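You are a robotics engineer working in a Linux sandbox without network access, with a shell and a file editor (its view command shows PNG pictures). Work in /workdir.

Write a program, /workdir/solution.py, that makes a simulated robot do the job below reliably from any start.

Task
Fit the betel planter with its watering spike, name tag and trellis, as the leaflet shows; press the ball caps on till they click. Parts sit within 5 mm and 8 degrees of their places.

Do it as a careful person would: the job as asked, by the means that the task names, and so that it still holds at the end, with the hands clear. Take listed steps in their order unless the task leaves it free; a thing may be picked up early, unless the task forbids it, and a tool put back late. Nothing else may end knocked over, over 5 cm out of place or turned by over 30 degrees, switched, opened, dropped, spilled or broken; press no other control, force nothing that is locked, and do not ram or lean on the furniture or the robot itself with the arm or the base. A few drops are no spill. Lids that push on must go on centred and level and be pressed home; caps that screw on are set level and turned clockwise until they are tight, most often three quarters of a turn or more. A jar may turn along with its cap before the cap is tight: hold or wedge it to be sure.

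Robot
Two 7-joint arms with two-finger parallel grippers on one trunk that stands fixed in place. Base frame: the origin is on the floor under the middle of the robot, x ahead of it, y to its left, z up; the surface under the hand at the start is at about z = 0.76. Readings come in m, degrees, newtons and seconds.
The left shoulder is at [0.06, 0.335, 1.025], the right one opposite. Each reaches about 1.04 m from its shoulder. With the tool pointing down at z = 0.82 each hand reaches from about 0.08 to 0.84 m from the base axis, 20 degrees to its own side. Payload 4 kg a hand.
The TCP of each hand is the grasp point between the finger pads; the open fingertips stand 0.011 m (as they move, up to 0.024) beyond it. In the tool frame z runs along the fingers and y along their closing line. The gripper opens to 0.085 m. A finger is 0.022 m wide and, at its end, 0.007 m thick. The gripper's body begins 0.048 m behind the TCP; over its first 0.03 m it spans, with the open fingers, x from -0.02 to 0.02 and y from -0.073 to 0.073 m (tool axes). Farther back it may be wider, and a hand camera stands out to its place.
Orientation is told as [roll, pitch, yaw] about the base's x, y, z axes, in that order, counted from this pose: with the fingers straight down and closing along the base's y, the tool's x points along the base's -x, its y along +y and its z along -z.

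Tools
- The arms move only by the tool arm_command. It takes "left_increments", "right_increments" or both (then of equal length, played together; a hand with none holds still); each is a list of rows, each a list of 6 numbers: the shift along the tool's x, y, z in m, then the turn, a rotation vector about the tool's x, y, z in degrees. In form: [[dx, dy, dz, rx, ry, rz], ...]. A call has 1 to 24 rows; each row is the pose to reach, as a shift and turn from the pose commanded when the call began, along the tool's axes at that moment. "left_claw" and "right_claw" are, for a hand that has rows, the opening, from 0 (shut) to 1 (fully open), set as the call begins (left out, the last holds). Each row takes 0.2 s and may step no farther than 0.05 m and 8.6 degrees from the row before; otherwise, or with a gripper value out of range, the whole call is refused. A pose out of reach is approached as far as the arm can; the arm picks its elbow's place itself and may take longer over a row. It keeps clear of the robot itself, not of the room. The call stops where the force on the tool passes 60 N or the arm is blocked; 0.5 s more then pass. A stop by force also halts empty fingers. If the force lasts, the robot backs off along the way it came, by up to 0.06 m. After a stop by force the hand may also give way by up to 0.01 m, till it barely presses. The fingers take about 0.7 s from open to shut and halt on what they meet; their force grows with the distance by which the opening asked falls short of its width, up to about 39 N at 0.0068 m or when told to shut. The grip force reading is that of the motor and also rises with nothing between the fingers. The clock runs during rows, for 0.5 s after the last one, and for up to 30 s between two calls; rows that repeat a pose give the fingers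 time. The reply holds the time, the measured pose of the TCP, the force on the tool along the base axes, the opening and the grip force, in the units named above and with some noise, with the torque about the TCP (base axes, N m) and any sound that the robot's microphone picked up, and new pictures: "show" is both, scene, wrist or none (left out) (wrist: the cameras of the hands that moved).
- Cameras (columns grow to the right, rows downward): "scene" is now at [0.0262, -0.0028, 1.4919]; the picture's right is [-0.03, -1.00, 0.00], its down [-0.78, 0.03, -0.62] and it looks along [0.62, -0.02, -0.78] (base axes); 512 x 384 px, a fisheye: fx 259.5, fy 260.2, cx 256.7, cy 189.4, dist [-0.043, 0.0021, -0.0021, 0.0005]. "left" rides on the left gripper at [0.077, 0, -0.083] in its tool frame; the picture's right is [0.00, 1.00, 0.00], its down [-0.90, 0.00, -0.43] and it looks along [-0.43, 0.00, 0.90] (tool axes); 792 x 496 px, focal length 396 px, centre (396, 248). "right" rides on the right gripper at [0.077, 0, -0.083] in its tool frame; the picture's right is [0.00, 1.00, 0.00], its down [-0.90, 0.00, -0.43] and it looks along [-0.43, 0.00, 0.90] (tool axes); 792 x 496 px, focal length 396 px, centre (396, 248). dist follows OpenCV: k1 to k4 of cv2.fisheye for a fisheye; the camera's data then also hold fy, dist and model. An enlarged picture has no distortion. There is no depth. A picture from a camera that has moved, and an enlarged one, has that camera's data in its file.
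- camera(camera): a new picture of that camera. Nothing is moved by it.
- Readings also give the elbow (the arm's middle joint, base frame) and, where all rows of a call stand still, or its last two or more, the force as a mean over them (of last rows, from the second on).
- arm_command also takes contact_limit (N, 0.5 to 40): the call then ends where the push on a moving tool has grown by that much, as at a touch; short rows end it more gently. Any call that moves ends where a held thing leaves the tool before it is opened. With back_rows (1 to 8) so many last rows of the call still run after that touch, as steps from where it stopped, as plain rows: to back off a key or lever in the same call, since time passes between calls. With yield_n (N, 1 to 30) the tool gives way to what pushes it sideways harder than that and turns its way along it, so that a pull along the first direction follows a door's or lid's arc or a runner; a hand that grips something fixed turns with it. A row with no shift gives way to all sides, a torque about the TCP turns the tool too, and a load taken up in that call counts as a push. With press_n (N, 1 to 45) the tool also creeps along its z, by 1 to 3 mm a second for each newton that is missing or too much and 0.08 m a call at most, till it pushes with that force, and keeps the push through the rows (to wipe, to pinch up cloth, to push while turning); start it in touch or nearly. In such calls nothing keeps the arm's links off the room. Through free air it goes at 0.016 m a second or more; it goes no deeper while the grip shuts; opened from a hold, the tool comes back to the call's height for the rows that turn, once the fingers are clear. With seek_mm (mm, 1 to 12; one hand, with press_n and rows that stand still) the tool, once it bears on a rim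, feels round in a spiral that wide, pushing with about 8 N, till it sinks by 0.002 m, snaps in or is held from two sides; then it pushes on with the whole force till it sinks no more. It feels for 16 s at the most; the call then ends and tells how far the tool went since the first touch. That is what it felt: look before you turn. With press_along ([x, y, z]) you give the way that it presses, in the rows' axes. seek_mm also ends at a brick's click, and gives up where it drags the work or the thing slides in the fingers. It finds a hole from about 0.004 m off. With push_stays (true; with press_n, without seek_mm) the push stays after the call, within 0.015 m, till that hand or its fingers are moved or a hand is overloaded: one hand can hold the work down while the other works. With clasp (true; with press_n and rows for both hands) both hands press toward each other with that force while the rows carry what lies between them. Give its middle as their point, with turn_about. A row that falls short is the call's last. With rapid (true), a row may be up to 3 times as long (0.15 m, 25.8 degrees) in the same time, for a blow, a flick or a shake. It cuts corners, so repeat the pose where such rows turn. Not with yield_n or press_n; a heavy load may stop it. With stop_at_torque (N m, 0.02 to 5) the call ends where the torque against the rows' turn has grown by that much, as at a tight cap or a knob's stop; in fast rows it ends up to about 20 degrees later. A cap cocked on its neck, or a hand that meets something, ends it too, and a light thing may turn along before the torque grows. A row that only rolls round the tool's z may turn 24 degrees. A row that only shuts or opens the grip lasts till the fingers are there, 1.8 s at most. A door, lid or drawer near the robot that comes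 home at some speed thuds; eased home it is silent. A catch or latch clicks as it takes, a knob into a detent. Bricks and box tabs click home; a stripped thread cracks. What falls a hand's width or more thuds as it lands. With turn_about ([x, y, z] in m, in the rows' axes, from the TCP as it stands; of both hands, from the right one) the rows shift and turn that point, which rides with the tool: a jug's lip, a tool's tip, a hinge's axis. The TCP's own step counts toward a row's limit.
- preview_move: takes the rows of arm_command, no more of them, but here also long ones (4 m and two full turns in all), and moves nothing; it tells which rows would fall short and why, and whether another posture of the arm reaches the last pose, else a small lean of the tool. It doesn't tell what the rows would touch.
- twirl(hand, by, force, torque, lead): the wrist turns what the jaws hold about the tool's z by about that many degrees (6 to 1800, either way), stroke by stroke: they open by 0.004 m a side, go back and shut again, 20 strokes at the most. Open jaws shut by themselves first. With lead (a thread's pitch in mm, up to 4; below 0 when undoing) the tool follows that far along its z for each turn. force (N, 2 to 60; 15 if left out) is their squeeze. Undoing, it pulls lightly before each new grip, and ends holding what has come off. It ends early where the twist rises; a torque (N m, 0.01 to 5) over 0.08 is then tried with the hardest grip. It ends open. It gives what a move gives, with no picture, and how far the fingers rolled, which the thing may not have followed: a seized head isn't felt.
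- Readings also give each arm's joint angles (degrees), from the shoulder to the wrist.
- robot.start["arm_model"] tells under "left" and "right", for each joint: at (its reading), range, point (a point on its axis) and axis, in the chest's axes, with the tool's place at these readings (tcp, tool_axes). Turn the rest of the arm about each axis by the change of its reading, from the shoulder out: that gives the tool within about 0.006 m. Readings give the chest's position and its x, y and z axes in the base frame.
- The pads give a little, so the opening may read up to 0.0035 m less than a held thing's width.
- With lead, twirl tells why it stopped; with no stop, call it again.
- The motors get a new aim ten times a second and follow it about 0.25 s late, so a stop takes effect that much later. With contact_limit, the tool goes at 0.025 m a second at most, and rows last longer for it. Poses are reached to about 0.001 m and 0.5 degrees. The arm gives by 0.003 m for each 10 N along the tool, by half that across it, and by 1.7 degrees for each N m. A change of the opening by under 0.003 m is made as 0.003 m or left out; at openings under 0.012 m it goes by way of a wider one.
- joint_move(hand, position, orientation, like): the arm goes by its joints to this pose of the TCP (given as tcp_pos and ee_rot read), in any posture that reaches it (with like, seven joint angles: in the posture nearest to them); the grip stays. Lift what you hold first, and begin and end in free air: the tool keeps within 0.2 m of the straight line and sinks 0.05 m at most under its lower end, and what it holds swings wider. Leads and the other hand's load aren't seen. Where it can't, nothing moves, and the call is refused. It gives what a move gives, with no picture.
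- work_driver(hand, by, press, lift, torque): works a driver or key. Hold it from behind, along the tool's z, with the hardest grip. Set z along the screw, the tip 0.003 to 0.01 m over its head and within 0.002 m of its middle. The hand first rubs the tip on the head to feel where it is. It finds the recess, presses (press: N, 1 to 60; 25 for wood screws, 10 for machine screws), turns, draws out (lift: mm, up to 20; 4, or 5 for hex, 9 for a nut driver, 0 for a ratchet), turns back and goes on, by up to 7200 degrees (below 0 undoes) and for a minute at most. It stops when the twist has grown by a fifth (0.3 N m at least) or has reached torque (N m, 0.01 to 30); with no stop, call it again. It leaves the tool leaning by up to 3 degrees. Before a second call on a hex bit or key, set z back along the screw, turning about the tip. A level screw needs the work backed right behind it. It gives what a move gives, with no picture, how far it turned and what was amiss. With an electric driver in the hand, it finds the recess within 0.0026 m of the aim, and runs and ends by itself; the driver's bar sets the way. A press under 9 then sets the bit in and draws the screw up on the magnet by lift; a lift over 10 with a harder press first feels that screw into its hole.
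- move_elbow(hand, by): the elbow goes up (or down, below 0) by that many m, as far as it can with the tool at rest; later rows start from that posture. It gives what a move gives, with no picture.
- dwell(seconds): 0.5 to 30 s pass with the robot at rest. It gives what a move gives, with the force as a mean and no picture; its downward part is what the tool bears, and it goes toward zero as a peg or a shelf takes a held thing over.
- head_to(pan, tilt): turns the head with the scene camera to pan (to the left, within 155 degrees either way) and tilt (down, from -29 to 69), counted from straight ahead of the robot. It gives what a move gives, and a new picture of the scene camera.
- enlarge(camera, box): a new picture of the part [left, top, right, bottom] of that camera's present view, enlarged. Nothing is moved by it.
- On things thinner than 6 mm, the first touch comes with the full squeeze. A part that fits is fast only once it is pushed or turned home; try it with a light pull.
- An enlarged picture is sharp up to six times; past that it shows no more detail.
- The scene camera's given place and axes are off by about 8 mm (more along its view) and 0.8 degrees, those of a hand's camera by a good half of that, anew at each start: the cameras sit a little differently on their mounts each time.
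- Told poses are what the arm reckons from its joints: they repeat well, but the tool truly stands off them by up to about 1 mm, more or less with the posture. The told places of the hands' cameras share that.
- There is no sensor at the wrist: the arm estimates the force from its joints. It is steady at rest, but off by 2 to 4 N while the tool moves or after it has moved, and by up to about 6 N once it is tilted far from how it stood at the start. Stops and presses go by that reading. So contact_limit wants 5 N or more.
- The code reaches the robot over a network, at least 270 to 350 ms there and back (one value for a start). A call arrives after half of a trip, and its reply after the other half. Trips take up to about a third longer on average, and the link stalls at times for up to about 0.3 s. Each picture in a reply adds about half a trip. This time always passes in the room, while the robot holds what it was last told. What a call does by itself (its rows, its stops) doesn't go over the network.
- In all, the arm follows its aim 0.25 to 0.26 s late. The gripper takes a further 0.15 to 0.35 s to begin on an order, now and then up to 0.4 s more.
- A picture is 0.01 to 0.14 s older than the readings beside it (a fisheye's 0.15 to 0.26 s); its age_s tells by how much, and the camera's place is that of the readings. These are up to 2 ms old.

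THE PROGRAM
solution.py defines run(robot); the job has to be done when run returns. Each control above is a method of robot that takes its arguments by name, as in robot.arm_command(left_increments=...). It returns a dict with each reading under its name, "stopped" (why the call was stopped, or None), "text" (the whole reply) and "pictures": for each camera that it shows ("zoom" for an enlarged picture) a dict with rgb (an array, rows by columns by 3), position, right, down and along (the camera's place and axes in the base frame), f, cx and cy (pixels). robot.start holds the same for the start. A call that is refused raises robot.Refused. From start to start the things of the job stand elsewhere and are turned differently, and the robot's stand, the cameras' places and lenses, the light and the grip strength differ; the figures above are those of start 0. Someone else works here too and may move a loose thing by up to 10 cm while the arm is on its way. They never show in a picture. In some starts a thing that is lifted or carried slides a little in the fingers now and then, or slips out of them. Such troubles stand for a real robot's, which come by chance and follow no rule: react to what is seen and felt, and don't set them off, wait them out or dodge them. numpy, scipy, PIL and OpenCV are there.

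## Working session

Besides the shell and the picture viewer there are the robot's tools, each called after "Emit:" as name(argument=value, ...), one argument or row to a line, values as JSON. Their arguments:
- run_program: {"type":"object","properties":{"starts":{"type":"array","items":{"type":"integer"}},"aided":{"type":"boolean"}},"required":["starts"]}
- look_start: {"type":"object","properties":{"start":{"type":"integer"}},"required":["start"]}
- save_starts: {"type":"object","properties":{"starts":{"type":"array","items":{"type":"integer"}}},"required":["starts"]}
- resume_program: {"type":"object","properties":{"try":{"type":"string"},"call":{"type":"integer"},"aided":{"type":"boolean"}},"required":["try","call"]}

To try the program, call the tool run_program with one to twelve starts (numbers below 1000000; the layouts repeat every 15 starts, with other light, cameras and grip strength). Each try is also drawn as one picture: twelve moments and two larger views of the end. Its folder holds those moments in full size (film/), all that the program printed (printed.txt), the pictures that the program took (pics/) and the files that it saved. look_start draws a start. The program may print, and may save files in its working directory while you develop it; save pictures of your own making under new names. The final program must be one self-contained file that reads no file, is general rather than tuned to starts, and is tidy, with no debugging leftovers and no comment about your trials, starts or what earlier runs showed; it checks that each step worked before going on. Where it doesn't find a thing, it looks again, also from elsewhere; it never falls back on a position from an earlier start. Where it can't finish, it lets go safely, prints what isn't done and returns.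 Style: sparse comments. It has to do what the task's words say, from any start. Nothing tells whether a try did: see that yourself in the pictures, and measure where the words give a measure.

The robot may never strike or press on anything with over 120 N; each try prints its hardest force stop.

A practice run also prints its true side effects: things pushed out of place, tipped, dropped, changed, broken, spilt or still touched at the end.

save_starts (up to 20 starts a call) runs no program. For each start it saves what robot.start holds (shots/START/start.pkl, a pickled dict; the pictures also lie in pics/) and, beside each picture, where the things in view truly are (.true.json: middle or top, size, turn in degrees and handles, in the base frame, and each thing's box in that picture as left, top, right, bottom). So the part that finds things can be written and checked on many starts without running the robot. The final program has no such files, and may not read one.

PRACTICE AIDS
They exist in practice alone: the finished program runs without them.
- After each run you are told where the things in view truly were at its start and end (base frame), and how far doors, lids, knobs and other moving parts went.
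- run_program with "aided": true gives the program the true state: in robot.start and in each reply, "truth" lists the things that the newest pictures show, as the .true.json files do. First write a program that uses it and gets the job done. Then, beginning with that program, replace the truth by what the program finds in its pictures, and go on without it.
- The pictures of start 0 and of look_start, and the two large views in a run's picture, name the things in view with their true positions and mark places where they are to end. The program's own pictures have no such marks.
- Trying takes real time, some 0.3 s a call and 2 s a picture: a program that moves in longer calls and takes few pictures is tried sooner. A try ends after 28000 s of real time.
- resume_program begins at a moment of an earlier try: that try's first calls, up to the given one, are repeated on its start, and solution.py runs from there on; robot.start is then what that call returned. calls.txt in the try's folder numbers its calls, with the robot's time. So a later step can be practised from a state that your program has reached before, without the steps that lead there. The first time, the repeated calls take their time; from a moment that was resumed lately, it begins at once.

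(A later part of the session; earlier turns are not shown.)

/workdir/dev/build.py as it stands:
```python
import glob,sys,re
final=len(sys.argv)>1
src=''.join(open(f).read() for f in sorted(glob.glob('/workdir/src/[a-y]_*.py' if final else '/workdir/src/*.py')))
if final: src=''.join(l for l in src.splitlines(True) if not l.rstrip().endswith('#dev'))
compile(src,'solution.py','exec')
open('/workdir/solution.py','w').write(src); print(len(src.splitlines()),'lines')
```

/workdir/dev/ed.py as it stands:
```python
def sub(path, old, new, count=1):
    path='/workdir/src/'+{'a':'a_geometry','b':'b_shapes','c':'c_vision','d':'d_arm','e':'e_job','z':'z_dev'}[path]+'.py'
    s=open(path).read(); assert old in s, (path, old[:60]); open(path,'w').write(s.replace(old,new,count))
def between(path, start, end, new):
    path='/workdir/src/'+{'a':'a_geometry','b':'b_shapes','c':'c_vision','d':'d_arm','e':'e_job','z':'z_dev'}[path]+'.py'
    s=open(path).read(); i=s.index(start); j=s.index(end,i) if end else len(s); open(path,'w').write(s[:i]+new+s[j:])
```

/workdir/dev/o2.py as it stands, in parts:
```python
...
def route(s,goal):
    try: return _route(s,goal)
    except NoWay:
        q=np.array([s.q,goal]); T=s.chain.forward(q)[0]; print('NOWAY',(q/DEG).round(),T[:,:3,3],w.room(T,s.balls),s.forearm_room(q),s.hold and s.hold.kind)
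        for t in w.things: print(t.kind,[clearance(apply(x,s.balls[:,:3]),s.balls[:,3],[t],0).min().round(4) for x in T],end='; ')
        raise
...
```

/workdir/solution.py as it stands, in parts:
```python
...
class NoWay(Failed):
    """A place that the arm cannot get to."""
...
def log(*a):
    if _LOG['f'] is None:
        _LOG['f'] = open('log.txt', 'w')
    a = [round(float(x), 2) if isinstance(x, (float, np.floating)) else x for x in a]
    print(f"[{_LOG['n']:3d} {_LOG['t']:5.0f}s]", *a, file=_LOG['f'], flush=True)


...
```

```bash
cd /workdir && cat src/d_arm.py src/z_dev.py
```

```text
# ---------------------------------------------------------------- the arms

FULLY_OPEN = 0.085
BRUSH = -2 * MM  # room that is accepted as a last resort


def ways(poses, backs, ups):
    """For each pose: itself drawn back along the tool by each of backs, then raised by each of ups."""
    return np.stack([poses @ offset(z=-b / MM) for b in backs] + [shifted(poses, UP * u) for u in ups], 1)


class Hold:
    """A part between the pads: grip is its pose in the hand as last seen, anchor as it was known best."""

    def __init__(self, kind, grip, width):
        self.kind, self.grip, self.anchor, self.width = kind, grip, grip, width

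    def part(self, hand):
        return Thing(self.kind, hand @ self.grip)


class Chain:
    """One arm's joints, evaluated for many postures at once."""

    SEEDS = np.radians([[0, 30, -30, 85, 10, 65, roll] for roll in (-110, 0, 110)]
                       + [[0, 50, -30, 90, 30, -50, roll] for roll in (-90, 90)]
                       + [[0, 60, -70, 90, *wrist, roll] for wrist in ((100, 60), (-80, -60)) for roll in (-90, 90)])

    def __init__(self, start, name):
        model, chest = start['arm_model'][name], frame(start['chest position'], np.array(start['chest axes']).T)
        self.side = 1 if name == 'left' else -1
        self.at, (self.low, self.high) = np.radians(model['at']), np.radians(model['range']).T
        self.point, self.axis = apply(chest, model['point']), unit(np.array(model['axis']) @ chest[:3, :3].T)
        self.tool = chest @ frame(model['tcp'], Rotation.from_matrix(np.array(model['tool_axes']).T).as_matrix())
        self.wrist = apply(inv(self.tool), self.point[5])
        self.span = norm(self.point[3] - self.point[1]) + norm(self.point[5] - self.point[3])
        self.skew = cross(np.eye(3)[None], self.axis[:, None])

    def forward(self, q):
        """The tool's poses, and each joint's point and axis."""
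        R, t, points, axes = np.tile(np.eye(3), (len(q), 1, 1)), np.zeros((len(q), 3)), [], []
        for a, point, axis, K in zip((q - self.at).T[..., None, None], self.point, self.axis, self.skew):
            points.append(R @ point + t)
            axes.append(R @ axis)
            R = R @ (np.eye(3) + np.sin(a) * K + (1 - np.cos(a)) * (K @ K))
            t = points[-1] - R @ point
        T = np.tile(np.eye(4), (len(q), 1, 1))
        T[:, :3, :3], T[:, :3, 3] = R, t
        return T @ self.tool, np.stack(points, 1), np.stack(axes, 1)

    def solve(self, goals, q, steps, comfort=0.0):
        """Postures for the goals from q on, and their degrees to spare (below zero if out of reach).

        With comfort, the spare joint is used to keep off the joints' ends and the elbow up.
        """
        for i in range(steps + 1):
            T, P, A = self.forward(q)
            e = np.c_[goals[:, :3, 3] - T[:, :3, 3], 0.3 * rotvec(goals[:, :3, :3] @ T[:, :3, :3].swapaxes(1, 2))]
            spare = np.minimum(q - self.low, self.high - q)
            if i == steps:
                spare[:, 3] = np.minimum(spare[:, 3], q[:, 3] - 0.3)
                return q, np.where(norm(e) < MM, spare.min(1) / DEG, -90)
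            J = np.concatenate([cross(A, T[:, None, :3, 3] - P), 0.3 * A], 2).swapaxes(1, 2)
            weighted = np.clip(spare / 0.15, 0.03, 1)[..., None] * J.swapaxes(1, 2)
            inverse = weighted @ np.linalg.inv(J @ weighted + 3e-4 * np.eye(6))
            dq = inverse @ (e / np.maximum(norm(e) / 0.15, 1)[:, None])[..., None]
            if comfort and i < steps - 4:
                wish = np.exp((self.low - q) / 0.3) - np.exp((q - self.high) / 0.3)
                wish[:, :3] += cross(A[:, :3], P[:, 3:4] - P[:, :3]) @ [0, 0.3 * self.side, 0.6]
                dq += comfort * (np.eye(7) - inverse @ J) @ wish[..., None]
            q = np.clip(q + dq[..., 0].clip(-0.5, 0.5), self.low, self.high)

    def within_reach(self, goals):
        return norm(goals[..., :3, :3] @ self.wrist + goals[..., :3, 3] - self.point[1]) < self.span

    def by_head(self, q):
        """True for postures with the elbow swung in toward the head."""
        return self.forward(q)[1][:, 3, 1] * self.side < 0.08

    def easiest(self, goals):
        n = len(self.SEEDS)
        q, spare = self.solve(np.repeat(goals, n, 0), np.tile(self.SEEDS, (len(goals), 1)), 26, 0.4)
        strain = np.abs(q - self.SEEDS[1]) @ [2, 2, 2, 0, 5, 2, 1] - np.minimum(spare, 22) + 15 * self.by_head(q)
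        return q.reshape(-1, n, 7)[np.arange(len(goals)), strain.reshape(-1, n).argmin(1)]


class Arm:
    def __init__(self, robot, name, world):
        self.robot, self.name, self.world, self.reply = robot, name, world, robot.start
        self.chain, self.aim = Chain(robot.start, name), self.pose
        self.camera = Camera(robot.start['pictures'][name], self.pose)
        self.hold, self.sounds = None, ''

    @property
    def pose(self):
        R = Rotation.from_euler('xyz', self.reply[self.name + '_ee_rot'], degrees=True).as_matrix()
        return frame(self.reply[self.name + '_tcp_pos'], R @ FINGERS_DOWN)

    @property
    def q(self):
        return np.radians(self.reply[self.name + '_joint angles'])

    @property
    def gap(self):
        return float(np.clip(self.reply[self.name + '_finger_gap'], 0, FULLY_OPEN))

    def view_from(self, hand, picture=None):
        view = View(self.camera, hand, self.gap, picture)
        if self.hold:
            view.held = [self.hold.part(hand)]
        return view

    def call(self, control, **arguments):
        reply = getattr(self.robot, control)(**arguments)
        self.sounds += ''.join(line for line in reply['text'].splitlines() if 'heard' in line)
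        return reply

    def command(self, rows, **options):
        self.reply = self.call('arm_command', **{self.name + '_increments': rows}, **options)

    def look(self):
        picture = self.call('camera', camera=self.name)['pictures'][self.name]
        return self.view_from(told_pose(picture) @ inv(self.camera.on_hand), picture)

    def jaws(self, gap):
        self.command([[0] * 6], **{self.name + '_claw': float(min(gap / FULLY_OPEN, 1))})

    def press_down(self, force):
        self.command([[0] * 6] * 7, press_n=force, press_along=(-self.pose[2, :3]).tolist())
        self.aim = self.pose
        return self.reply['stopped']

    def line(self, *goals, step=0.03, **options):
        """Straight moves through the goals; returns why they were stopped, if they were."""
        poses = []
        for a, b in zip((self.aim, *goals), goals):
            n = 1 + int(max(norm(b[:3, 3] - a[:3, 3]) / step, angle(a, b) / 5))
            turned = rotvec(a[:3, :3].T @ b[:3, :3])
            poses += [frame(a[:3, 3] + s * (b - a)[:3, 3], a[:3, :3] @ turn(s * turned)) for s in np.arange(1, n + 1) / n]
        for i in range(0, len(poses), 24):
            moves = inv(self.aim) @ np.array(poses[i:i + 24])
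            self.command(np.c_[moves[:, :3, 3], rotvec(moves[:, :3, :3]) / DEG].tolist(), **options)
            self.aim = poses[i:i + 24][-1]
            stopped = self.reply['stopped'] or ('out of reach' in self.reply['text'] and 'out of reach')
            if stopped:
                log('stopped', stopped[:60], (self.pose - self.aim)[:3, 3] / MM, self.reply[self.name + '_force'])  #dev
                self.aim = self.pose
                return stopped
        return None

    def move(self, *goals, **options):
        stopped = self.line(*goals, **options)
        if stopped:
            raise Failed(f'the {self.name} arm was stopped: {stopped}')

    @property
    def balls(self):
        load = [self.hold.part(np.eye(4)).surface] if self.hold else []
        return np.vstack([hand_balls(self.gap), *(np.c_[P, np.full(len(P), MM)] for P in load)])

    def forearm_room(self, q):
        joints = self.chain.forward(q)[1]
        P = joints[:, 3:4] + (joints[:, 5:6] - joints[:, 3:4]) * np.linspace(0, 1, 6)[:, None]
        return clearance(P, 0.06, self.world.things, self.world.table).min(1)

    def postures(self, ways, room):
        """Cost and joint angles for working along each way: a row of nearby poses with that much room."""
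        cost, q = np.full(len(ways), np.inf), np.zeros((len(ways), 7))
        free, n = np.flatnonzero((room > BRUSH) & self.chain.within_reach(ways).all(1)), ways.shape[1]
        if len(free):
            q[free] = self.chain.easiest(ways[free, 0])
            along, spare = self.chain.solve(ways[free].reshape(-1, 4, 4), np.repeat(q[free], n, 0), 10, 0.2)
            spare = np.where(self.forearm_room(along) > 0.01, spare, -90).reshape(-1, n).min(1)
            cramped = (np.maximum(10 - room[free] / MM, 0) / 7) ** 2 + 9 * (room[free] < 0.8 * MM)
            strained = (np.maximum(30 - spare, 0) / 18) ** 2 + 4 * self.chain.by_head(q[free])
            cost[free] = np.where(spare > 3, cramped + strained, np.inf)
        return cost, q

    def posture(self, goal, near):
        return self.chain.solve(goal[None], near[None], 12, 0.2)[0][0]

    def hops(self, a, b, stride):
        """Postures from a to b, so close together that the tool goes nearly straight between them."""
        start, middle, end = self.chain.forward(np.linspace(a, b, 3))[0][:, :3, 3]
        bulge = norm(middle - (start + end) / 2)
        return np.linspace(a, b, 2 + int(max(np.abs(b - a).max() / (stride * DEG), np.sqrt(bulge / 0.02))))[1:]

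    def travel(self, goal, q):
        """Goes by the joints to the pose goal in posture q, by a way that touches nothing."""
        for margin, stride in ((0.025, 70), (0.014, 30), (0.006, 15)):
            corners = self.route(q, margin)
            if corners is None:
                continue
            way = np.vstack([self.hops(a, b, stride) for a, b in zip(corners, corners[1:])])
            log('travel', self.name, round(margin / MM), len(corners) - 1, len(way), ((q - self.q) / DEG).round(), (q / DEG).round())  #dev
            try:
                for pose, posture in zip([*self.chain.forward(way)[0][:-1], goal], way):
                    self.hop(pose, posture)
                return
            except self.robot.Refused:
                log('REFUSED', (self.q / DEG).round(), (posture / DEG).round())  #dev
                if np.abs(q - self.q).max() < 20 * DEG:
                    return self.move(goal)
        raise NoWay(f'the {self.name} arm has no free way')

    def hop(self, goal, q):
        orientation = Rotation.from_matrix(goal[:3, :3] @ FINGERS_DOWN).as_euler('xyz', degrees=True)
        self.reply = self.call('joint_move', hand=self.name, position=goal[:3, 3].tolist(),
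                               orientation=orientation.tolist(), like=(q / DEG).tolist())
        self.aim = self.pose if self.reply['stopped'] else goal
        if np.abs(self.q - q).max() > 12 * DEG: log('POSTURE OFF', ((self.q - q) / DEG).round(), (q / DEG).round())  #dev
        if self.reply['stopped']:
            raise Failed(f'the {self.name} arm was stopped: {self.reply["stopped"]}')

    def route(self, goal, margin):
        """The postures at the corners of the shortest way to the posture goal that keeps this margin, if any."""
        ends, balls = np.array([self.q, goal]), self.balls

        def room(q):
            T = self.chain.forward(q)[0]
            return np.minimum(self.world.room(T, balls), self.forearm_room(q)), T[:, :3, 3]

        def free(a, b):
            free_room, places = room(np.linspace(a, b, 3 + int(np.abs(b - a).max() / (1.5 * DEG))))
            needed = np.minimum(end_room - 2 * MM + 0.2 * norm(places[:, None] - end_places), margin).min(1)
            over_table = not self.hold or places[:, 0].min() > min(end_places[:, 0].min(), 0.5) - 0.08
            return over_table and (free_room > needed).all()

        end_room, end_places = room(ends)
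        if free(*ends):
            return ends
        lifts = [(x, 0, z) for z in (0, 0.05, 0.1, 0.17, 0.25, 0.33) for x in (0, -0.09, -0.2)]
        mids = np.repeat(np.vstack([np.linspace(*ends, 4), self.chain.SEEDS[:3]]), len(lifts), 0)
        goals = shifted(self.chain.forward(mids)[0], np.tile(lifts, (7, 1)))
        backed = ways(self.chain.forward(ends)[0], (0.05, 0.1, 0.16), ()).reshape(-1, 4, 4)
        vias, spare = self.chain.solve(np.vstack([goals, backed]), np.vstack([mids, np.repeat(ends, 3, 0)]), 12, 0.2)
        via_room, places = room(vias)
        nodes = np.vstack([ends, vias[(spare > 0) & (via_room > 0.01) & (places[:, 0] > 0.25) & ~self.chain.by_head(vias)]])
        length = np.abs(nodes[:, None] - nodes).max(2) + 0.2 * norm(nodes[:, None] - nodes) + 0.2
        is_free = functools.cache(lambda a, b: free(nodes[a], nodes[b]))
        while True:
            total, after = dijkstra(length, indices=1, return_predecessors=True)
            if np.isinf(total[0]) or is_free.cache_info().currsize > 400:
                return None
            path = [0]
            while path[-1] != 1:
                path.append(after[path[-1]])
            blocked = next((leg for leg in zip(path, path[1:]) if not is_free(*sorted(leg))), None)
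            if blocked is None:
                return nodes[path]
            length[blocked] = length[blocked[::-1]] = np.inf

    def visit(self, goals, penalty=0.0):
        """Travels to the best of the poses that it can get to; False if there is none."""
        goals = np.array(goals)
        cost, q = self.postures(goals[:, None], self.world.room(goals, self.balls) - 0.012)
        cost += penalty + 0.2 * np.abs(q - self.q).max(1)
        for i in np.argsort(cost)[:3]:
            if np.isfinite(cost[i]):
                with contextlib.suppress(NoWay):
                    self.travel(goals[i], q[i])
                    return True
        return False




import time as _time, pickle as _pickle, os as _os
np.set_printoptions(precision=2, suppress=True, linewidth=200)
_LOG = {'t': 0, 'n': 0, 'f': None, 'pic': {}, 'shots': 0, 'start': _time.time()}


def log(*a):
    if _LOG['f'] is None:
        _LOG['f'] = open('log.txt', 'w')
    a = [round(float(x), 2) if isinstance(x, (float, np.floating)) else x for x in a]
    print(f"[{_LOG['n']:3d} {_LOG['t']:5.0f}s]", *a, file=_LOG['f'], flush=True)


def shot(view, things, others, name, **extra):
    _LOG['shots'] += 1
    c = view.camera
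    with open('shots.pkl', 'ab') as f:
        _pickle.dump(dict(**extra, name=name, call=_LOG['n'], pic=view.serial, hand=view.hand, on_hand=c.on_hand, mount=c.mount, white=c.white,
                          f=view.f, middle=view.middle, fingers=view.fingers, things=[(t.kind, t.pose) for t in things],
                          held=[(t.kind, t.pose) for t in view.held if t not in things],
                          others=[(t.kind, t.pose) for t in others if t not in things]), f)


_look = Arm.look


def _logged_look(self):
    view = _look(self)
    n = _LOG['pic'][self.name] = _LOG['pic'].get(self.name, 0) + 1
    view.serial = (self.name, n)
    shot(view, [], self.world.solids, 'look')
    return view


Arm.look = _logged_look


class Logged:
    def __init__(self, robot):
        self.robot, self.start, self.Refused, self.time, self.truth = robot, robot.start, robot.Refused, 0, {}

    def __getattr__(self, name):
        def call(**kw):
            _LOG['n'] += 1
            r = getattr(self.robot, name)(**kw)
            self.time = _LOG['t'] = r.get('time', _LOG['t'])
            for line in r.get('text', '').split('\n'):
                if 'heard' in line:
                    log('  ', line)
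            if r.get('truth'):
                with open('truth.pkl', 'ab') as f:
                    _pickle.dump((_LOG['n'], r['truth']), f)
            with open('calls.pkl', 'ab') as f:
                _pickle.dump((_LOG['n'], name, {k: v for k, v in kw.items() if 'increments' not in k}, {k: v for k, v in r.items() if k not in ('pictures', 'truth')}), f)
            return r
        return call
```

```bash
cd /workdir && cat src/a_geometry.py src/b_shapes.py
```

```text
"""Fits the betel planter with its spike, tag and trellis, guided by the two hand cameras."""
import collections
import contextlib
import functools
import itertools

import cv2
import numpy as np
from scipy.optimize import least_squares
from scipy.sparse.csgraph import dijkstra
from scipy.spatial.transform import Rotation

MM = 0.001
DEG = np.pi / 180
EX, EY, UP = np.eye(3)
FINGERS_DOWN = np.diag([-1.0, 1.0, -1.0])


class Failed(Exception):
    """A step that did not work out."""


class Lost(Failed):
    """A part that is nowhere to be seen or cannot be got at."""


class NoWay(Failed):
    """A place that the arm cannot get to."""


# ---------------------------------------------------------------- geometry

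def norm(v):
    return np.sqrt(np.einsum('...i,...i', v, v))


def cross(a, b):
    return a[..., [1, 2, 0]] * b[..., [2, 0, 1]] - a[..., [2, 0, 1]] * b[..., [1, 2, 0]]


def unit(v):
    v = np.asarray(v, float)
    return v / np.maximum(norm(v), 1e-12)[..., None]


def turn(vector):
    return Rotation.from_rotvec(vector).as_matrix()


def rotvec(R):
    return Rotation.from_matrix(R).as_rotvec()


def frame(p=(0, 0, 0), R=np.eye(3)):
    T = np.eye(4)
    T[:3, :3], T[:3, 3] = R, p
    return T


def spin(degrees, axis=UP):
    return frame(R=turn(axis * degrees * DEG))


def offset(x=0.0, y=0.0, z=0.0):
    return frame(np.array([x, y, z]) * MM)


def inv(T):
    return frame(-T[:3, :3].T @ T[:3, 3], T[:3, :3].T)


def apply(T, P):
    return np.asarray(P, float) @ T[:3, :3].T + T[:3, 3]


def shifted(T, d):
    T = np.array(T)
    T[..., :3, 3] += d
    return T


def angle(A, B):
    return norm(rotvec(A[:3, :3].T @ B[:3, :3])) / DEG


def hand_pose(p, heading, tilt):
    """Fingers down, then swung up by tilt toward heading; above zero tilt the camera is on top."""
    return frame(p) @ spin(heading + 180) @ spin(tilt, EY) @ frame(R=FINGERS_DOWN)


# ---------------------------------------------------------------- the things

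GREEN, BAMBOO, YELLOW, CLAY, WOOD, HOLE, OTHER = range(7)


class Shape:
    """Upright frusta, each (colour, z0, z1, size at z0, size at z1, x, y) in mm.

    A size is a radius or the half sides of a rectangle. An opening is a thin piece of colour HOLE.
    """

    def __init__(self, *pieces):
        pieces = [p + (0, 0)[len(p) - 5:] for p in pieces]
        self.colour = np.array([p[0] for p in pieces])
        self.round = np.array([np.isscalar(p[3]) for p in pieces])
        self.z = np.array([p[1:3] for p in pieces]) * MM
        self.size = np.array([[np.broadcast_to(s, 2) for s in p[3:5]] for p in pieces]) * MM
        self.xy = np.array([p[5:] for p in pieces]) * MM
        self.slope = (self.size[:, 1] - self.size[:, 0]) / np.diff(self.z)
        self.corners, self.faces = (np.array(a) for a in zip(*map(self._polytope, range(len(pieces)))))
        points = self.corners.reshape(-1, 3)
        self.centre = (points.min(0) + points.max(0)) / 2
        self.radius = norm(points - self.centre).max()

    def _polytope(self, i):
        a = np.arange(24) * 15 * DEG if self.round[i] else np.repeat(np.arange(4), 6) * 90 * DEG
        out = np.c_[np.cos(a), np.sin(a)]
        rim = out if self.round[i] else out + out[:, ::-1] * [-1, 1]
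        corners = np.vstack([np.c_[self.xy[i] + rim * s, np.full(24, z)] for s, z in zip(self.size[i], self.z[i])])
        slope = out ** 2 @ self.slope[i]
        sides = np.c_[out, -slope, out @ self.xy[i] + out ** 2 @ self.size[i, 0] - slope * self.z[i, 0]]
        faces = np.vstack([sides, [0, 0, -1, -self.z[i, 0]], [0, 0, 1, self.z[i, 1]]])
        return corners, faces / norm(faces[:, :3])[:, None]

    def height(self, R):
        """Of its centre over the ground that it lies on, turned by R."""
        return -((self.corners - self.centre) @ R[2]).min()

    def distance(self, P):
        z = P[:, 2, None]
        size = self.size[:, 0] + self.slope * (np.clip(z, *self.z.T) - self.z[:, 0])[..., None]
        d = np.abs(P[:, None, :2] - self.xy)
        d = np.array([np.where(self.round, norm(d), d[..., 0]) - size[..., 0],
                      np.where(self.round, -1.0, d[..., 1] - size[..., 1]),
                      np.maximum(self.z[:, 0] - z, z - self.z[:, 1])])
        return (np.sqrt((np.maximum(d, 0) ** 2).sum(0)) + np.minimum(d.max(0), 0)).min(1)

    def cast(self, eye, rays, shrink):
        """Distance along each ray to the first piece, and its colour."""
        room = (self.faces[..., 3] - self.faces[..., :3] @ eye).astype('f4')[..., None] - shrink.astype('f4')
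        rate = self.faces[..., :3].astype('f4') @ rays.T.astype('f4') + np.float32(1e-12)
        t = room / rate
        enter, leave = (t * (rate < 0)).max(1), np.where(rate > 0, t, np.inf).min(1)
        enter[enter >= leave] = np.inf
        return enter.min(0), self.colour[enter.argmin(0)]

    @functools.cache
    def samples(self, step):
        """Points and tangents on the rims and corners, and the (piece, height) of points for round pieces' limbs."""
        def shares(length, least, most):
            n = int(np.clip(length / step, least, most))
            return (np.arange(n) + 0.5) / n

        points, tangents, limbs = [], [], []
        for i, corners in enumerate(self.corners):
            if self.round[i]:
                limbs += [(i, s * np.ptp(self.z[i])) for s in shares(np.ptp(self.z[i]), 1, 24)]
                for r, z in zip(self.size[i, :, 0], self.z[i]):
                    a = 2 * np.pi * shares(2 * np.pi * r, 8, 48)
                    points.append(np.c_[self.xy[i] + r * np.c_[np.cos(a), np.sin(a)], np.full(len(a), z)])
                    tangents.append(np.c_[-np.sin(a), np.cos(a), 0 * a])
            else:
                low, high = corners[::6].reshape(2, 4, 3)
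                for a, b in zip([*low, *high, *low], [*np.roll(low, 1, 0), *np.roll(high, 1, 0), *high]):
                    points.append(a + np.outer(shares(norm(b - a), 1, 24), b - a))
                    tangents.append(np.tile(unit(b - a), (len(points[-1]), 1)))
        return np.vstack(points), np.vstack(tangents), np.array(limbs).reshape(-1, 2)

    def edges(self, eye, step):
        points, tangents, limbs = self.samples(step)
        i, height = np.tile(limbs[:, 0].astype(int), 2), np.tile(limbs[:, 1], 2)
        r, slope, to_eye = self.size[i, 0, 0], self.slope[i, 0], eye[:2] - self.xy[i]
        ratio = (r + slope * (eye[2] - self.z[i, 0])) / np.maximum(norm(to_eye), 1e-9)
        a = np.arctan2(to_eye[:, 1], to_eye[:, 0]) + np.arccos(ratio.clip(-1, 1)) * np.repeat([1, -1], len(limbs))
        out, seen = np.c_[np.cos(a), np.sin(a)], np.abs(ratio) < 1
        return (np.vstack([points, np.c_[self.xy[i] + out * (r + slope * height)[:, None], self.z[i, 0] + height][seen]]),
                np.vstack([tangents, unit(np.c_[out * slope[:, None], np.ones(len(i))])[seen]]))


def rod(colour, z0, z1, size, x=0, y=0):
    return colour, z0, z1, size, size, x, y


def hole(z, size, x=0, y=0):
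    return rod(HOLE, z - 0.05, z + 0.05, size, x, y)


def pin(z0, z1, x=0):
    return rod(GREEN, z0, z1 - 2, 4.5, x), (GREEN, z1 - 2, z1, 4.5, 3.5, x, 0)


PARTS = {'rung': 2, 'long cane': 2, 'short cane': 2, 'tag': 1, 'spike': 1, 'cap': 2}
SOCKET, SLOT, PEGS, TAG_HOLDER = (-36, -30), (34, -34), (-75, 75), (60, 65)
STAND_PEGS = (-85, 60), (0, 60), (-85, -30), (0, -30)
SHAPES = {
    'planter': Shape(
        (CLAY, 0, 74, (96, 51), (103, 57)), rod(OTHER, 74, 75, (98, 52)),
        *(rod(CLAY, 74, 82, (105, 4), 0, y) for y in (-56, 56)), *(rod(CLAY, 74, 82, (3.5, 52), x) for x in (-101.5, 101.5)),
        *(piece for x in PEGS for piece in (rod(GREEN, 75, 90, 9, x), *pin(90, 115, x))),
        rod(GREEN, 75, 80, 12.6, *SOCKET), hole(80, 8.6, *SOCKET),
        rod(GREEN, 75, 80.5, (9.5, 5.5), *SLOT), hole(80.5, (6.5, 2.5), *SLOT)),
    'plant': Shape(
        rod(OTHER, 75, 100, 4, 2, 22), rod(OTHER, 100, 152, (30, 12), -10, 14), rod(OTHER, 104, 168, (9, 7), 29, 13),
        (OTHER, 152, 168, (26, 10.5), (20, 9), -4, 16), rod(OTHER, 168, 176, (22, 7.5), 7, 17),
        rod(OTHER, 176, 183, (16, 6), 4, 18.5), rod(OTHER, 183, 188, (6, 3), -1, 19)),
    'rack': Shape(
        rod(OTHER, 0, 8, (150, 110)), *(rod(WOOD, 8, 18, (4, 55), x, -40) for x in (-50, 50)),
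        rod(WOOD, 8, 45, 14.7, -60, 65), hole(45, 8.7, -60, 65), rod(WOOD, 8, 38, (12.5, 8.3), *TAG_HOLDER)),
    'stand': Shape(rod(OTHER, 0, 8, (150, 110)), *(rod(OTHER, 8, 30, 4.5, *xy) for xy in STAND_PEGS)),
    'leaflet': Shape(rod(OTHER, 0, 320, (30, 230), 25)),
    'clutter': Shape(rod(OTHER, 0, 230, (150, 800), 150)),
    'unknown': Shape(rod(OTHER, 0, 210, (400, 800), 400)),
    'spike': Shape((CLAY, 0, 11.5, 3.8, 7.8), rod(CLAY, 11.5, 32, 7.8), (CLAY, 32, 44, 7.8, 18), rod(CLAY, 44, 68, 18),
                   hole(68, 14.8)),
    'tag': Shape((YELLOW, 0, 8, (1.5, 1.8), (6, 1.8)), rod(YELLOW, 8, 52, (6, 1.8)), rod(YELLOW, 52, 78, (22.8, 1.8))),
    'long cane': Shape(rod(BAMBOO, 0, 110, 8.5), *pin(110, 143)),
    'short cane': Shape(rod(BAMBOO, 0, 70, 8.5), *pin(70, 89)),
    'rung': Shape(rod(BAMBOO, 0, 8, (95, 11)), *(hole(z, 5.4, x) for z in (0, 8) for x in PEGS)),
    'cap': Shape(rod(GREEN, 0, 12, 8.5), (GREEN, 12, 16, 8.5, 11.3), rod(GREEN, 16, 25.5, 11.3),
                 (GREEN, 25.5, 31, 11.3, 4.5), hole(0, 5.2)),
}

# Per kind: its main colour, and the ways it can rest as (roll, tilt, the yaws to try).
LOOKS = {
    'planter': (CLAY, [(0, 0, range(0, 360, 8))]),
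    'rack': (WOOD, [(0, 0, range(0, 360, 6))]),
    'spike': (CLAY, [(0, 0, [0]), (0, 73, range(0, 360, 20)), (0, 180, [0])]),
    'tag': (YELLOW, [(0, 0, range(0, 180, 12)), (90, 0, range(0, 360, 15)), (0, 68, range(0, 360, 15)),
                     (0, 90, range(0, 360, 15)), (0, 180, range(0, 180, 15))]),
    'long cane': (BAMBOO, [(0, 0, [0]), (0, 90, range(0, 360, 8))]),
    'short cane': (BAMBOO, [(0, 0, [0]), (0, 90, range(0, 360, 12))]),
    'rung': (BAMBOO, [(0, 0, range(0, 180, 6)), (90, 0, range(0, 180, 6)), (180, 0, [])]),
    'cap': (GREEN, [(0, 0, [0]), (0, 96, range(0, 360, 30)), (0, 80, []), (0, 141, range(0, 360, 45)), (0, 180, [0])]),
}


@functools.cache
def resting_axes(roll, tilt, yaw):
    return Rotation.from_euler('xyz', [roll, tilt, yaw], degrees=True).as_matrix()


def turns(kind):
    """The turns that leave a part as it is."""
    poses = np.array([spin(a) for a in range(0, 360, 15 if SHAPES[kind].round.all() else 180)])
    return np.vstack([poses, poses @ offset(z=8) @ spin(180, EX)]) if kind == 'rung' else poses


class Thing:
    def __init__(self, kind, pose):
        self.kind, self.shape, self.pose, self.sure, self.close_ups = kind, SHAPES[kind], pose, True, []

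    @property
    def centre(self):
        return apply(self.pose, self.shape.centre)

    @property
    def surface(self):
        return apply(self.pose, self.shape.edges(EX, 8 * MM)[0])

    def turn_by(self, vector, pivot):
        self.pose = frame(pivot, turn(vector)) @ frame(-pivot) @ self.pose

    def settled(self):
        """Copies of it in each of the resting attitudes that it is near."""
        pose, copies = self.pose, []
        if self.shape.round.all():
            pose = pose @ spin(np.arctan2(-pose[2, 1], -pose[2, 0]) / DEG)
        for roll, tilt in {(roll * sign, tilt) for roll, tilt, _ in LOOKS[self.kind][1] for sign in (1, -1)}:
            up = pose[:3, :3] @ resting_axes(roll, tilt, 0)[2]
            if up[2] > np.cos(25 * DEG):
                copies.append(Thing(self.kind, self.pose))
                copies[-1].turn_by(cross(up, UP), self.centre)
        return copies


def cast(things, eye, rays, shrink):
    depth, colour = np.full(len(rays), np.inf), np.full(len(rays), OTHER)
    for thing in things:
        to = thing.centre - eye
        near = np.flatnonzero(to @ to - np.maximum(rays @ to, 0) ** 2 < thing.shape.radius ** 2)
        if len(near):
            R = thing.pose[:3, :3]
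            t, c = thing.shape.cast((eye - thing.pose[:3, 3]) @ R, rays[near] @ R, shrink[near])
            first = t < depth[near]
            depth[near[first]], colour[near[first]] = t[first], c[first]
    return depth, colour


def clearance(P, radius, things, table):
    """The free room round each ball; beyond 4 cm it is not told exactly."""
    room = P[..., 2] - table
    for thing in things:
        near = norm(P - thing.centre) - radius < thing.shape.radius + 0.04
        if near.any():
            room[near] = np.minimum(room[near], thing.shape.distance(apply(inv(thing.pose), P[near])))
    return room - radius


def finger_reach(gap):
    """How far the fingertips stand beyond the TCP."""
    return (np.sqrt(57.5 ** 2 - (gap / MM / 2 - 5.7) ** 2) - 33) * MM


def finger_balls(gap):
    """Both fingers and their linkage as balls (x, y, z, radius) in the tool frame."""
    y, z, swing = gap / MM / 2, finger_reach(gap) / MM, 0.68 - 0.8 * gap / 0.085
    heel, knuckle = np.array([y + 25.5, z - 51]), np.array([30.6 + 31.7 * np.cos(swing), 31.7 * np.sin(swing) - 83.5])
    pivot, root = np.array([y + 7.5, z - 44.5]), np.array([13.2, -77.5])
    balls = [(x, y + 3.5, z - back, 3.5) for x in (-8, -2.7, 2.7, 8) for back in (3, 9, 15, 21, 27, 33)]
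    balls += [(x, y + out, z - back, r) for x in (-6, 6)
              for out, back, r in ((8, 15.5, 5), (8, 22, 5), (10, 33, 7), (17, 43, 8))]
    balls += [(x, *(heel + (knuckle - heel) * s), 9) for x in (-6, 6) for s in (0, 0.33, 0.67, 1)]
    balls += [(x, *(pivot + (root - pivot) * s), 7) for x in (-12, 0, 12) for s in (0, 0.3, 0.6)]
    balls = np.array(balls) * MM
    return np.vstack([balls, balls * [1, -1, 1, 1]])


def hand_balls(*gaps):
    """The fingers at these openings, the palm, the wrist, and the camera with its housing."""
    body = ([(0, y, -85, 24) for y in (-35, 35)] + [(0, 0, -100, 38), (0, 0, -125, 42)]
            + [(0, 0, -z, 50) for z in (165, 210, 255)] + [(-42, 0, -z, 28) for z in (92, 122)]
            + [(80, y, -85, 29) for y in (-8, 8)] + [(50, 0, -105, 22)] + [(56, y, -140, 35) for y in (-24, 24)])
    return np.vstack([*map(finger_balls, gaps), np.array(body) * MM])
```

```bash
cd /workdir && cat src/c_vision.py
```

```text
# ---------------------------------------------------------------- vision

# Per colour: hue, its tolerance, and the saturations between which it becomes certain.
COLOURS = np.array([(133, 24, 0.15, 0.3), (39.5, 5.5, 0.18, 0.33), (47.5, 5.5, 0.2, 0.35),
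                    (14, 6, 0.22, 0.42), (31, 5, 0.18, 0.33)], 'f4')


def likeness(hsv, colour):
    hue, width, pale, sure = np.moveaxis(COLOURS[colour], -1, 0)
    off = np.square((hsv[..., 0] - hue) / width)
    return ((hsv[..., 1] - pale) / (sure - pale)).clip(0, 1) * (hsv[..., 2] / 12 - 1).clip(0, 1) / (1 + off * off * off)


def told_pose(picture):
    axes = np.stack([picture['right'], picture['down'], picture['along']], 1)
    return frame(picture['position'], Rotation.from_matrix(axes).as_matrix())


class Camera:
    """A hand camera: its told place on the hand, its error on the mount and its colour cast."""

    def __init__(self, picture, hand):
        self.on_hand, self.mount, self.white = inv(hand) @ told_pose(picture), np.eye(4), np.ones(3, 'f4')
        self.lens = {key: picture[key] for key in ('rgb', 'f', 'cx', 'cy')}


class View:
    """A hand camera's picture, or without one, what it would see from that pose of the hand."""

    def __init__(self, camera, hand, gap, picture=None):
        lens = picture or camera.lens
        self.camera, self.hand, self.rgb, self.f = camera, hand, np.asarray(lens['rgb']), lens['f']
        self.middle, self.size = np.array([lens['cx'], lens['cy']]) - 0.5, np.array(self.rgb.shape[1::-1])
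        balls = finger_balls(gap)
        self.fingers, self.held = np.c_[apply(hand, balls[:, :3]), balls[:, 3]], []

    @property
    def pose(self):
        return self.hand @ self.camera.on_hand @ self.camera.mount

    @property
    def eye(self):
        return self.pose[:3, 3]

    def image(self):
        image = self.rgb.astype('f4') / self.camera.white
        # In bright light the warm colours lose their red first.
        burnt = (self.rgb[..., 0] > 249) & (image[..., 2] < 0.75 * image[..., 1])
        image[..., 0] = np.maximum(image[..., 0], 1.15 * image[..., 1] * burnt)
        return cv2.GaussianBlur(image, (0, 0), 0.7)

    def project(self, P):
        pose = self.pose
        c = (P - pose[:3, 3]) @ pose[:3, :3]
        return self.middle + self.f * c[..., :2] / np.maximum(c[..., 2:], MM)

    def rays(self, pixels):
        pose = self.pose
        return (pixels - self.middle) / self.f @ pose[:3, :2].T + pose[:3, 2]

    def hit(self, pixels, z):
        """Where the pixels' rays meet the level z."""
        rays, eye = self.rays(pixels), self.eye
        return eye + rays * ((z - eye[2]) / np.minimum(rays[..., 2], -1e-3))[..., None]

    def shows(self, P):
        eye, pixels = self.eye, self.project(P)
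        to = self.fingers[:, :3] - eye
        along = unit(P - eye) @ to.T
        hidden = (along ** 2 > norm(to) ** 2 - self.fingers[:, 3] ** 2) & (along < norm(P - eye)[:, None])
        return ((pixels > 3) & (pixels < self.size - 4)).all(1) & ~hidden.any(1)

    def paint(self, thing, scale):
        """The thing's pieces as (colour, polygon), farthest first."""
        shape = thing.shape
        order = np.argsort(-np.abs(shape.z.mean(1) - apply(inv(thing.pose), self.eye)[2]))
        corners = (self.project(apply(thing.pose, shape.corners)).clip(-2000, 3000) + 0.5) * scale - 0.5
        return [(int(shape.colour[i]), cv2.convexHull(corners[i].round().astype('i4'))[:, 0])
                for i in order if shape.colour[i] != HOLE]

    def outline(self, thing, others, only=None):
        """The thing's visible edges: points, directions across them, and the colours behind and ahead."""
        eye = self.eye
        pixel = norm(thing.centre - eye) / self.f
        P, tangent = thing.shape.edges(apply(inv(thing.pose), eye), round(3 * pixel / MM + 0.5) * MM)
        P = apply(thing.pose, P)
        across = cross(tangent @ thing.pose[:3, :3].T, unit(P - eye))
        keep = self.shows(P) & (norm(across) > 0.15)
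        P, across = P[keep], unit(across[keep])
        beside = across * max(1.2 * pixel, 0.5 * MM)
        world = [thing] + [other for other in others + self.held if other is not thing]
        depth, colours = cast(world, eye, unit(np.vstack([P, P - beside, P + beside]) - eye),
                              np.repeat([0.2 * MM, 0, 0], len(P)))
        colours = colours.reshape(3, -1)[1:].T
        own = np.isin(colours, only or thing.shape.colour) & (colours < HOLE)
        keep = (depth[:len(P)] > norm(P - eye) - 0.5 * MM) & (colours[:, 0] != colours[:, 1]) & own.any(1)
        return P[keep], across[keep], colours[keep]

    def edge_evidence(self, P, across, colours, reach):
        """Offsets across each edge, and at each of them its sharpness and the expected change of colour."""
        pixels = self.project(P)
        step = (self.project(P + across * MM) - pixels) / MM
        offsets = np.maximum(0.5 / norm(step), reach / 20)[:, None] * np.arange(-24, 25)
        at = (pixels[:, None] + offsets[..., None] * step[:, None]).astype('f4')
        strip = cv2.remap(self.image, at, None, cv2.INTER_LINEAR, borderMode=cv2.BORDER_REPLICATE)
        hsv, colours = cv2.cvtColor(strip, cv2.COLOR_RGB2HSV), colours.T[..., None]
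        behind, ahead = likeness(hsv, np.minimum(colours, WOOD)) * (colours < HOLE)
        darker = np.log((hsv[:, :-8, 2] + 3) / (hsv[:, 8:, 2] + 3)) * ((colours[1] == HOLE) * 1.5 - (colours[0] == HOLE) * 1.5)
        own = np.maximum(behind[:, :-8], ahead[:, 8:])
        change = np.max([behind[:, :-8] - behind[:, 8:], ahead[:, 8:] - ahead[:, :-8], own * darker], 0).clip(0, 1)
        slope = norm(strip[:, 5:-3] - strip[:, 3:-5]) * own * (0.15 + change)
        return offsets[:, 4:-4], slope / (slope.max(1, keepdims=True) + 6), change


def fit(thing, views, others, slack, reach=5 * MM, only=None, pivot=None):
    """Moves the thing onto its edges in the views; slack is its freedom in mm and degrees, in the frame pivot if given.

    Returns the share of its outline that the pictures bear out.
    """
    slack, moved = np.repeat([MM, DEG], 3) * slack, np.zeros(6)
    for span in (reach, reach * 0.5, reach * 0.25):
        about = frame(thing.centre) if pivot is None else pivot
        axes, centre, rows, seeing = about[:3, :3], about[:3, 3], [], []
        for view in views:
            P, across, colours = view.outline(thing, others, only)
            if len(P):
                seeing.append(view)
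                rows.append((np.c_[across @ axes, cross(P - centre, across) @ axes], norm(P - view.eye) / view.f,
                             *view.edge_evidence(P, across, colours, span)))
        if sum(len(r[0]) for r in rows) < 10:
            return 0.0
        J, pixel, offsets, evidence, change = (np.concatenate(a) for a in zip(*rows))
        views, step, each, noise = seeing, np.zeros(6), np.arange(len(J)), 0.6 * pixel + 0.3 * MM
        for width in span * np.array([1, 0.7, 0.5, 0.35, 0.25]):
            width = np.maximum(width, noise)
            off = (offsets - (J @ step)[:, None]) / width[:, None]
            best = (evidence * np.exp(-off ** 2 / 2)).argmax(1).clip(1, offsets.shape[1] - 2)
            a, b, c = (evidence[each, best + k] for k in (-1, 0, 1))
            peak = ((a - c) / np.minimum(2 * (a - 2 * b + c), -1e-6)).clip(-1, 1)
            found = offsets[each, best] + peak * (offsets[:, 1] - offsets[:, 0])
            weight = b / (1 + ((found - J @ step) / width) ** 2) ** 2 / noise ** 2
            step = np.linalg.solve(J.T * weight @ J + np.diag(slack ** -2), J.T * weight @ found - moved / slack ** 2)
        moved += step
        thing.turn_by(axes @ step[3:], centre)
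        thing.pose = shifted(thing.pose, axes @ step[:3])
    borne_out = np.minimum(2 * change[each, best], 1) * np.exp(-((found - J @ step) / noise) ** 2 / 2)
    return borne_out.sum() / (len(J) + 10)


def refine(thing, views, others):
    """Fits a loose thing, at rest if that suits the views as well as leaning does; returns the support."""
    lean = 0.1 if thing.kind in ('planter', 'rack') else 8
    for reach in (5 * MM, 3 * MM):
        support = fit(thing, views, others, (3, 3, 2, lean, lean, 5), reach)
    options = [(fit(copy, views, others, (3, 3, 2, 0.02, 0.02, 5), 3 * MM), copy.pose) for copy in thing.settled()]
    support, thing.pose = max([*options, (support - 0.05, thing.pose)], key=lambda option: option[0])
    return support


def guesses(kind, view, others, levels, within):
    """Scored resting poses that match the colours which the other things leave unexplained."""
    shape, (main, rests) = SHAPES[kind], LOOKS[kind]
    scale = min(1.0, max(view.eye[2] - levels[0], 0.05) / view.f / (0.8 * MM + shape.radius / 45))
    hsv = cv2.cvtColor(cv2.resize(view.image, None, fx=scale, fy=scale, interpolation=cv2.INTER_AREA), cv2.COLOR_RGB2HSV)
    like = {colour: likeness(hsv, colour) for colour in set(shape.colour) - {HOLE, OTHER}}
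    explained = np.zeros(hsv.shape[:2], 'u1')
    for other in others:
        if main in other.shape.colour:
            for colour, polygon in view.paint(other, scale):
                if colour == main:
                    cv2.fillConvexPoly(explained, polygon, 1)
    like[main][cv2.dilate(explained, np.ones((3, 3))) > 0] *= 0.4
    _, _, stats, middles = cv2.connectedComponentsWithStats((like[main] > 0.55).astype('u1'))
    pixels, found = (middles + 0.5) / scale - 0.5, []
    least = 300 if kind == 'planter' else 15
    blobs = [b for b in 1 + np.argsort(-stats[1:, 4]) if stats[b, 4] > least and within(view.hit(pixels[b], levels[0]))]
    for blob, level, (roll, tilt, yaws) in itertools.product(blobs[:6], levels, rests):
        z = level + shape.height(resting_axes(roll, tilt, 0))
        spot, scored = view.hit(pixels[blob], z), []
        for R in (resting_axes(roll, tilt, yaw) for yaw in yaws):
            score, shift = match(view.paint(Thing(kind, frame(spot - R @ shape.centre, R)), scale), like, stats[blob])
            scored.append((score, frame(view.hit(pixels[blob] + shift / scale, z) - R @ shape.centre, R)))
        found += [s for i, s in enumerate(scored) if s[0] >= max(0.15, scored[i - 1][0], scored[(i + 1) % len(scored)][0])]
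    return found


def match(polygons, like, blob):
    """Slides painted polygons over a blob; returns the best score and its shift."""
    points = np.vstack([p for _, p in polygons])
    corner, size = points.min(0) - 3, np.ptp(points, axis=0) + 7
    if size.max() > 400:
        return 0.0, np.zeros(2)
    stencil = np.full(size[::-1], OTHER, 'u1')
    for colour, polygon in polygons:
        cv2.fillConvexPoly(stencil, polygon - corner, colour)
    play = np.minimum(np.abs(blob[2:4] - size) // 2 + size // 6 + 2, 60)
    window, score = tuple(int(n) for n in size + 2 * play), 0
    for colour, seen in like.items():
        inside = (stencil == colour).astype('f4')
        seen = cv2.warpAffine(seen, np.c_[np.eye(2), play - corner], window, flags=cv2.INTER_NEAREST)
        score = score + cv2.matchTemplate(seen, 2 * inside - 0.7 * cv2.dilate(inside, np.ones((7, 7))), cv2.TM_CCORR)
    _, best, _, at = cv2.minMaxLoc(score)
    return best / 1.3 / max((stencil != OTHER).sum(), 1), at - play


def can_lie(thing, others, table):
    """False for a thing that floats, or is sunk in the table or in a part."""
    P, parts = thing.surface, [other for other in others if other.kind in PARTS and thing.kind in PARTS]
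    return (P[:, 2].min() > table - 8 * MM and clearance(P, 0, others, table).min() < 13 * MM
            and clearance(P, 0, parts, 0).min() > -3 * MM and clearance(thing.centre[None], 0, parts, 0)[0] > 0)


def find(kind, views, others, table, levels, count, within):
    """Up to count things of this kind that the views show besides the others, the surest first."""
    downward = [view for view in views if view.pose[2, 2] < -0.87] or views
    poses = sorted((g for view in downward for g in guesses(kind, view, others, levels, within)), key=lambda g: -g[0])
    lean, tried, fitted = 0.1 if kind in ('planter', 'rack') else 8, [], []
    for _, pose in poses:
        thing = Thing(kind, pose)
        if len(tried) >= 6 + 6 * count or any(
                norm(thing.centre - t.centre) < 8 * MM and angle(pose, t.pose) < 25 for t in tried):
            continue
        tried.append(Thing(kind, pose))
        support = fit(thing, views, others, (10, 10, 6, lean, lean, 10), reach=9 * MM)
        if support > 0.25:
            support = refine(thing, views, others)
        if support > 0.4 and can_lie(thing, others, table):
            fitted.append((support, thing))
    things = []
    for support, thing in sorted(fitted, key=lambda f: -f[0]):
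        if len(things) < count and clearance(thing.centre[None], 0, things, 0)[0] > 4 * MM:
            things.append(thing)
            thing.sure = support > 0.6
            thing.support = support  #dev
    find.debug = fitted  #dev
    return things


def white_balance(views):
    pixels = np.vstack([view.rgb[::4, ::4].reshape(-1, 3) for view in views]).astype('f4')
    pixels = pixels[(pixels.max(1) < 245) & (pixels.min(1) > 50)]
    return np.median(pixels / pixels[:, 1:2], 0)


def common_marks(views):
    """For each two views, the pixels at which they show the same spots."""
    sift, found, pairs = cv2.SIFT_create(1500, contrastThreshold=0.02), [], []
    for view in views:
        keys, marks = sift.detectAndCompute(cv2.cvtColor(view.rgb, cv2.COLOR_RGB2GRAY), None)
        if len(keys) > 20:
            found.append((view, np.array([k.pt for k in keys]) - 0.25, marks))
    for (a, pixels_a, marks_a), (b, pixels_b, marks_b) in itertools.combinations(found, 2):
        matches = np.array([(m.queryIdx, m.trainIdx) for m, n in cv2.BFMatcher().knnMatch(marks_a, marks_b, k=2)
                            if m.distance < 0.8 * n.distance], int).reshape(-1, 2)
        pairs.append((a, pixels_a[matches[:, 0]], b, pixels_b[matches[:, 1]]))
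    return pairs


def calibrate(cameras, pairs, table):
    """Fits the cameras' mounts and the table's height so that the cloth's pattern agrees in all views."""
    flat = []
    for a, u, b, v in pairs:
        close = np.flatnonzero(norm(a.hit(u, table) - b.hit(v, table)) < 0.03)
        if len(close) >= 15:
            close = close[::1 + len(close) // 80]
            flat.append((a, u[close], b, v[close]))

    def misfit(x):
        for camera, error in zip(cameras, x[1:].reshape(-1, 6)):
            camera.mount = frame(error[:3] * MM, turn(error[3:] * 0.1 * DEG))
        z = table + x[0] * MM
        return np.concatenate([(a.hit(u, z) - b.hit(v, z))[:, :2].ravel() / MM for a, u, b, v in flat] + [x / 20])

    x = np.zeros(1 + 6 * len(cameras))
    for scale in (4, 1, 0.5):
        x = least_squares(misfit, x, loss='cauchy', f_scale=scale, max_nfev=15).x
    log('calibration', x, np.median(np.abs(misfit(x))), len(flat))  #dev
    if np.median(np.abs(misfit(x))) > 2 or len(flat) < 6:
        raise Failed('the cameras do not agree on the table')
    return table + x[0] * MM


def leaflet_pose(pairs, table, behind):
    """The plane through most of the raised marks beyond x = behind; None if there is none."""
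    points = []
    for a, u, b, v in pairs:
        ray_a, ray_b, base = unit(a.rays(u)), unit(b.rays(v)), b.eye - a.eye
        n = cross(ray_a, ray_b)
        P = a.eye + ray_a * ((cross(base, ray_b) * n).sum(1) / (norm(n) ** 2 + 1e-9))[:, None]
        points.append(P[(np.abs(unit(n) @ base) < 2 * MM) & (norm(n) > 0.12) & (P[:, 2] > table + 0.02)
                        & (P[:, 2] < table + 0.3) & (P[:, 0] > behind) & (P[:, 0] < behind + 0.4)])
    P = np.vstack(points)
    best = P[:0], None
    for yaw, tilt in itertools.product(range(-30, 31, 2), range(0, 46, 3)):
        R = resting_axes(0, tilt, yaw)
        close = np.abs((P @ R[:, 0])[:, None] - P[::3] @ R[:, 0]) < 5 * MM
        if close.size and close.sum(0).max() > len(best[0]):
            best = P[close[:, close.sum(0).argmax()]], R
    P, R = best
    if len(P) < 30:
        return None
    middle = R @ np.percentile(P @ R, [3, 97], axis=0).mean(0)
    return frame(middle + R[:, 2] * (table - middle[2]) / R[2, 2], R)
```

```bash
cd /workdir && cp -r src src_ctx7b && cat > /tmp/e.py <<'EOF'
exec(open('dev/ed.py').read())
sub('d', """        reply = getattr(self.robot, control)(**arguments)
""", """        try:
            reply = getattr(self.robot, control)(**arguments)
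        except self.robot.Refused as refusal:
            raise NoWay(f'{control} was refused: {refusal}') from refusal
""")
sub('d', """            except self.robot.Refused:
                log('REFUSED'""", """            except NoWay:
                log('REFUSED'""")
EOF
python /tmp/e.py && python dev/build.py final && grep -n "log(\|shot(\|#dev\|\.cost\b\|\.support\b\|debug" solution.py; awk 'length>125 {print FILENAME": "FNR": "length}' solution.py; python -m pyflakes solution.py 2>&1 | head; grep -n "#" solution.py | grep -v "# -----"; grep -n "open(\|import " solution.py
```

```text
1617 lines
434:        darker = np.log((hsv[:, :-8, 2] + 3) / (hsv[:, 8:, 2] + 3)) * ((colours[1] == HOLE) * 1.5 - (colours[0] == HOLE) * 1.5)
solution.py: 434: 127
python3.13: No module named pyflakes
223:# Per kind: its main colour, and the ways it can rest as (roll, tilt, the yaws to try).
328:# Per colour: hue, its tolerance, and the saturations between which it becomes certain.
373:        # In bright light the warm colours lose their red first.
632:BRUSH = -2 * MM  # room that is accepted as a last resort
987:        # The bare table is trusted only in the row of the planter and the boards.
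1060:# Per kind, the ways to grip it: the place between the pads (closing along its y), the width in mm, and a cost.
1070:# More ways, good only for getting a part out of an awkward place.
1080:# How far in mm the fingertips reach past that place, how far it lies off the pads' middle, and a cost.
1084:EASY = 11  # a plan that costs more is cramped or has gone wrong before
1094:        # The pads have to reach past a round part's axis, at a pinch only with one corner.
1220:        # A cap lies in the fingers' shadow: its outline cannot tell a slide.
1328:        # For a flat tag the fingertips go right down to the ground.
1338:        # The jaws centre the part along their closing line.
1374:        # A fallen tag offers only its edges; back in its holder it can be taken by its faces.
1460:        # The tag shows only its edge in the hand, and a hard touch would turn it between the pads.
1483:        # Seen edge on, a fallen tag looks much like one that stands.
1494:        # A tilted hand sets the lower edge of its fingertips on the cap's axis, so that the cap stays level.
2:import collections
3:import contextlib
4:import functools
5:import itertools
7:import cv2
8:import numpy as np
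9:from scipy.optimize import least_squares
10:from scipy.sparse.csgraph import dijkstra
11:from scipy.spatial.transform import Rotation
```

```bash
cd /workdir && python - <<'EOF'
import ast,re,collections
src=open('solution.py').read()
t=ast.parse(src)
names=collections.Counter(re.findall(r'[A-Za-z_]\w*',src))
for n in ast.walk(t):
    if isinstance(n,(ast.FunctionDef,ast.ClassDef)) and names[n.name]<2: print('unused def',n.name)
    if isinstance(n,ast.Name) and isinstance(n.ctx,ast.Store) and names[n.id]<2 and n.id!='_': print('unused name',n.id,n.lineno)
    if isinstance(n,ast.Attribute) and isinstance(n.ctx,ast.Store) and names[n.attr]<2: print('unused attr',n.attr,n.lineno)
for f in ast.walk(t):
    if isinstance(f,ast.FunctionDef):
        st={n.id for n in ast.walk(f) if isinstance(n,ast.Name) and isinstance(n.ctx,ast.Store)}|{a.arg for a in f.args.args}
        ld={n.id for n in ast.walk(f) if isinstance(n,ast.Name) and isinstance(n.ctx,ast.Load)}
        u=st-ld-{'_','self'}
        if u: print(f.name,f.lineno,u)
EOF
tail -c 300 solution.py | cat -A | tail -5; ls runs | tail -5
```

```text
unused def run
        job.assemble()$
    except Failed as failure:$
        left = [seat.kind for seat in job.seats if not job.done(seat)]$
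        print(f'Not finished: {failure}. Not fitted: {", ".join(left) or "all parts"}.')$
    job.finish()$
030_start116
031_start106
031_start109
031_start113
031_start116
```

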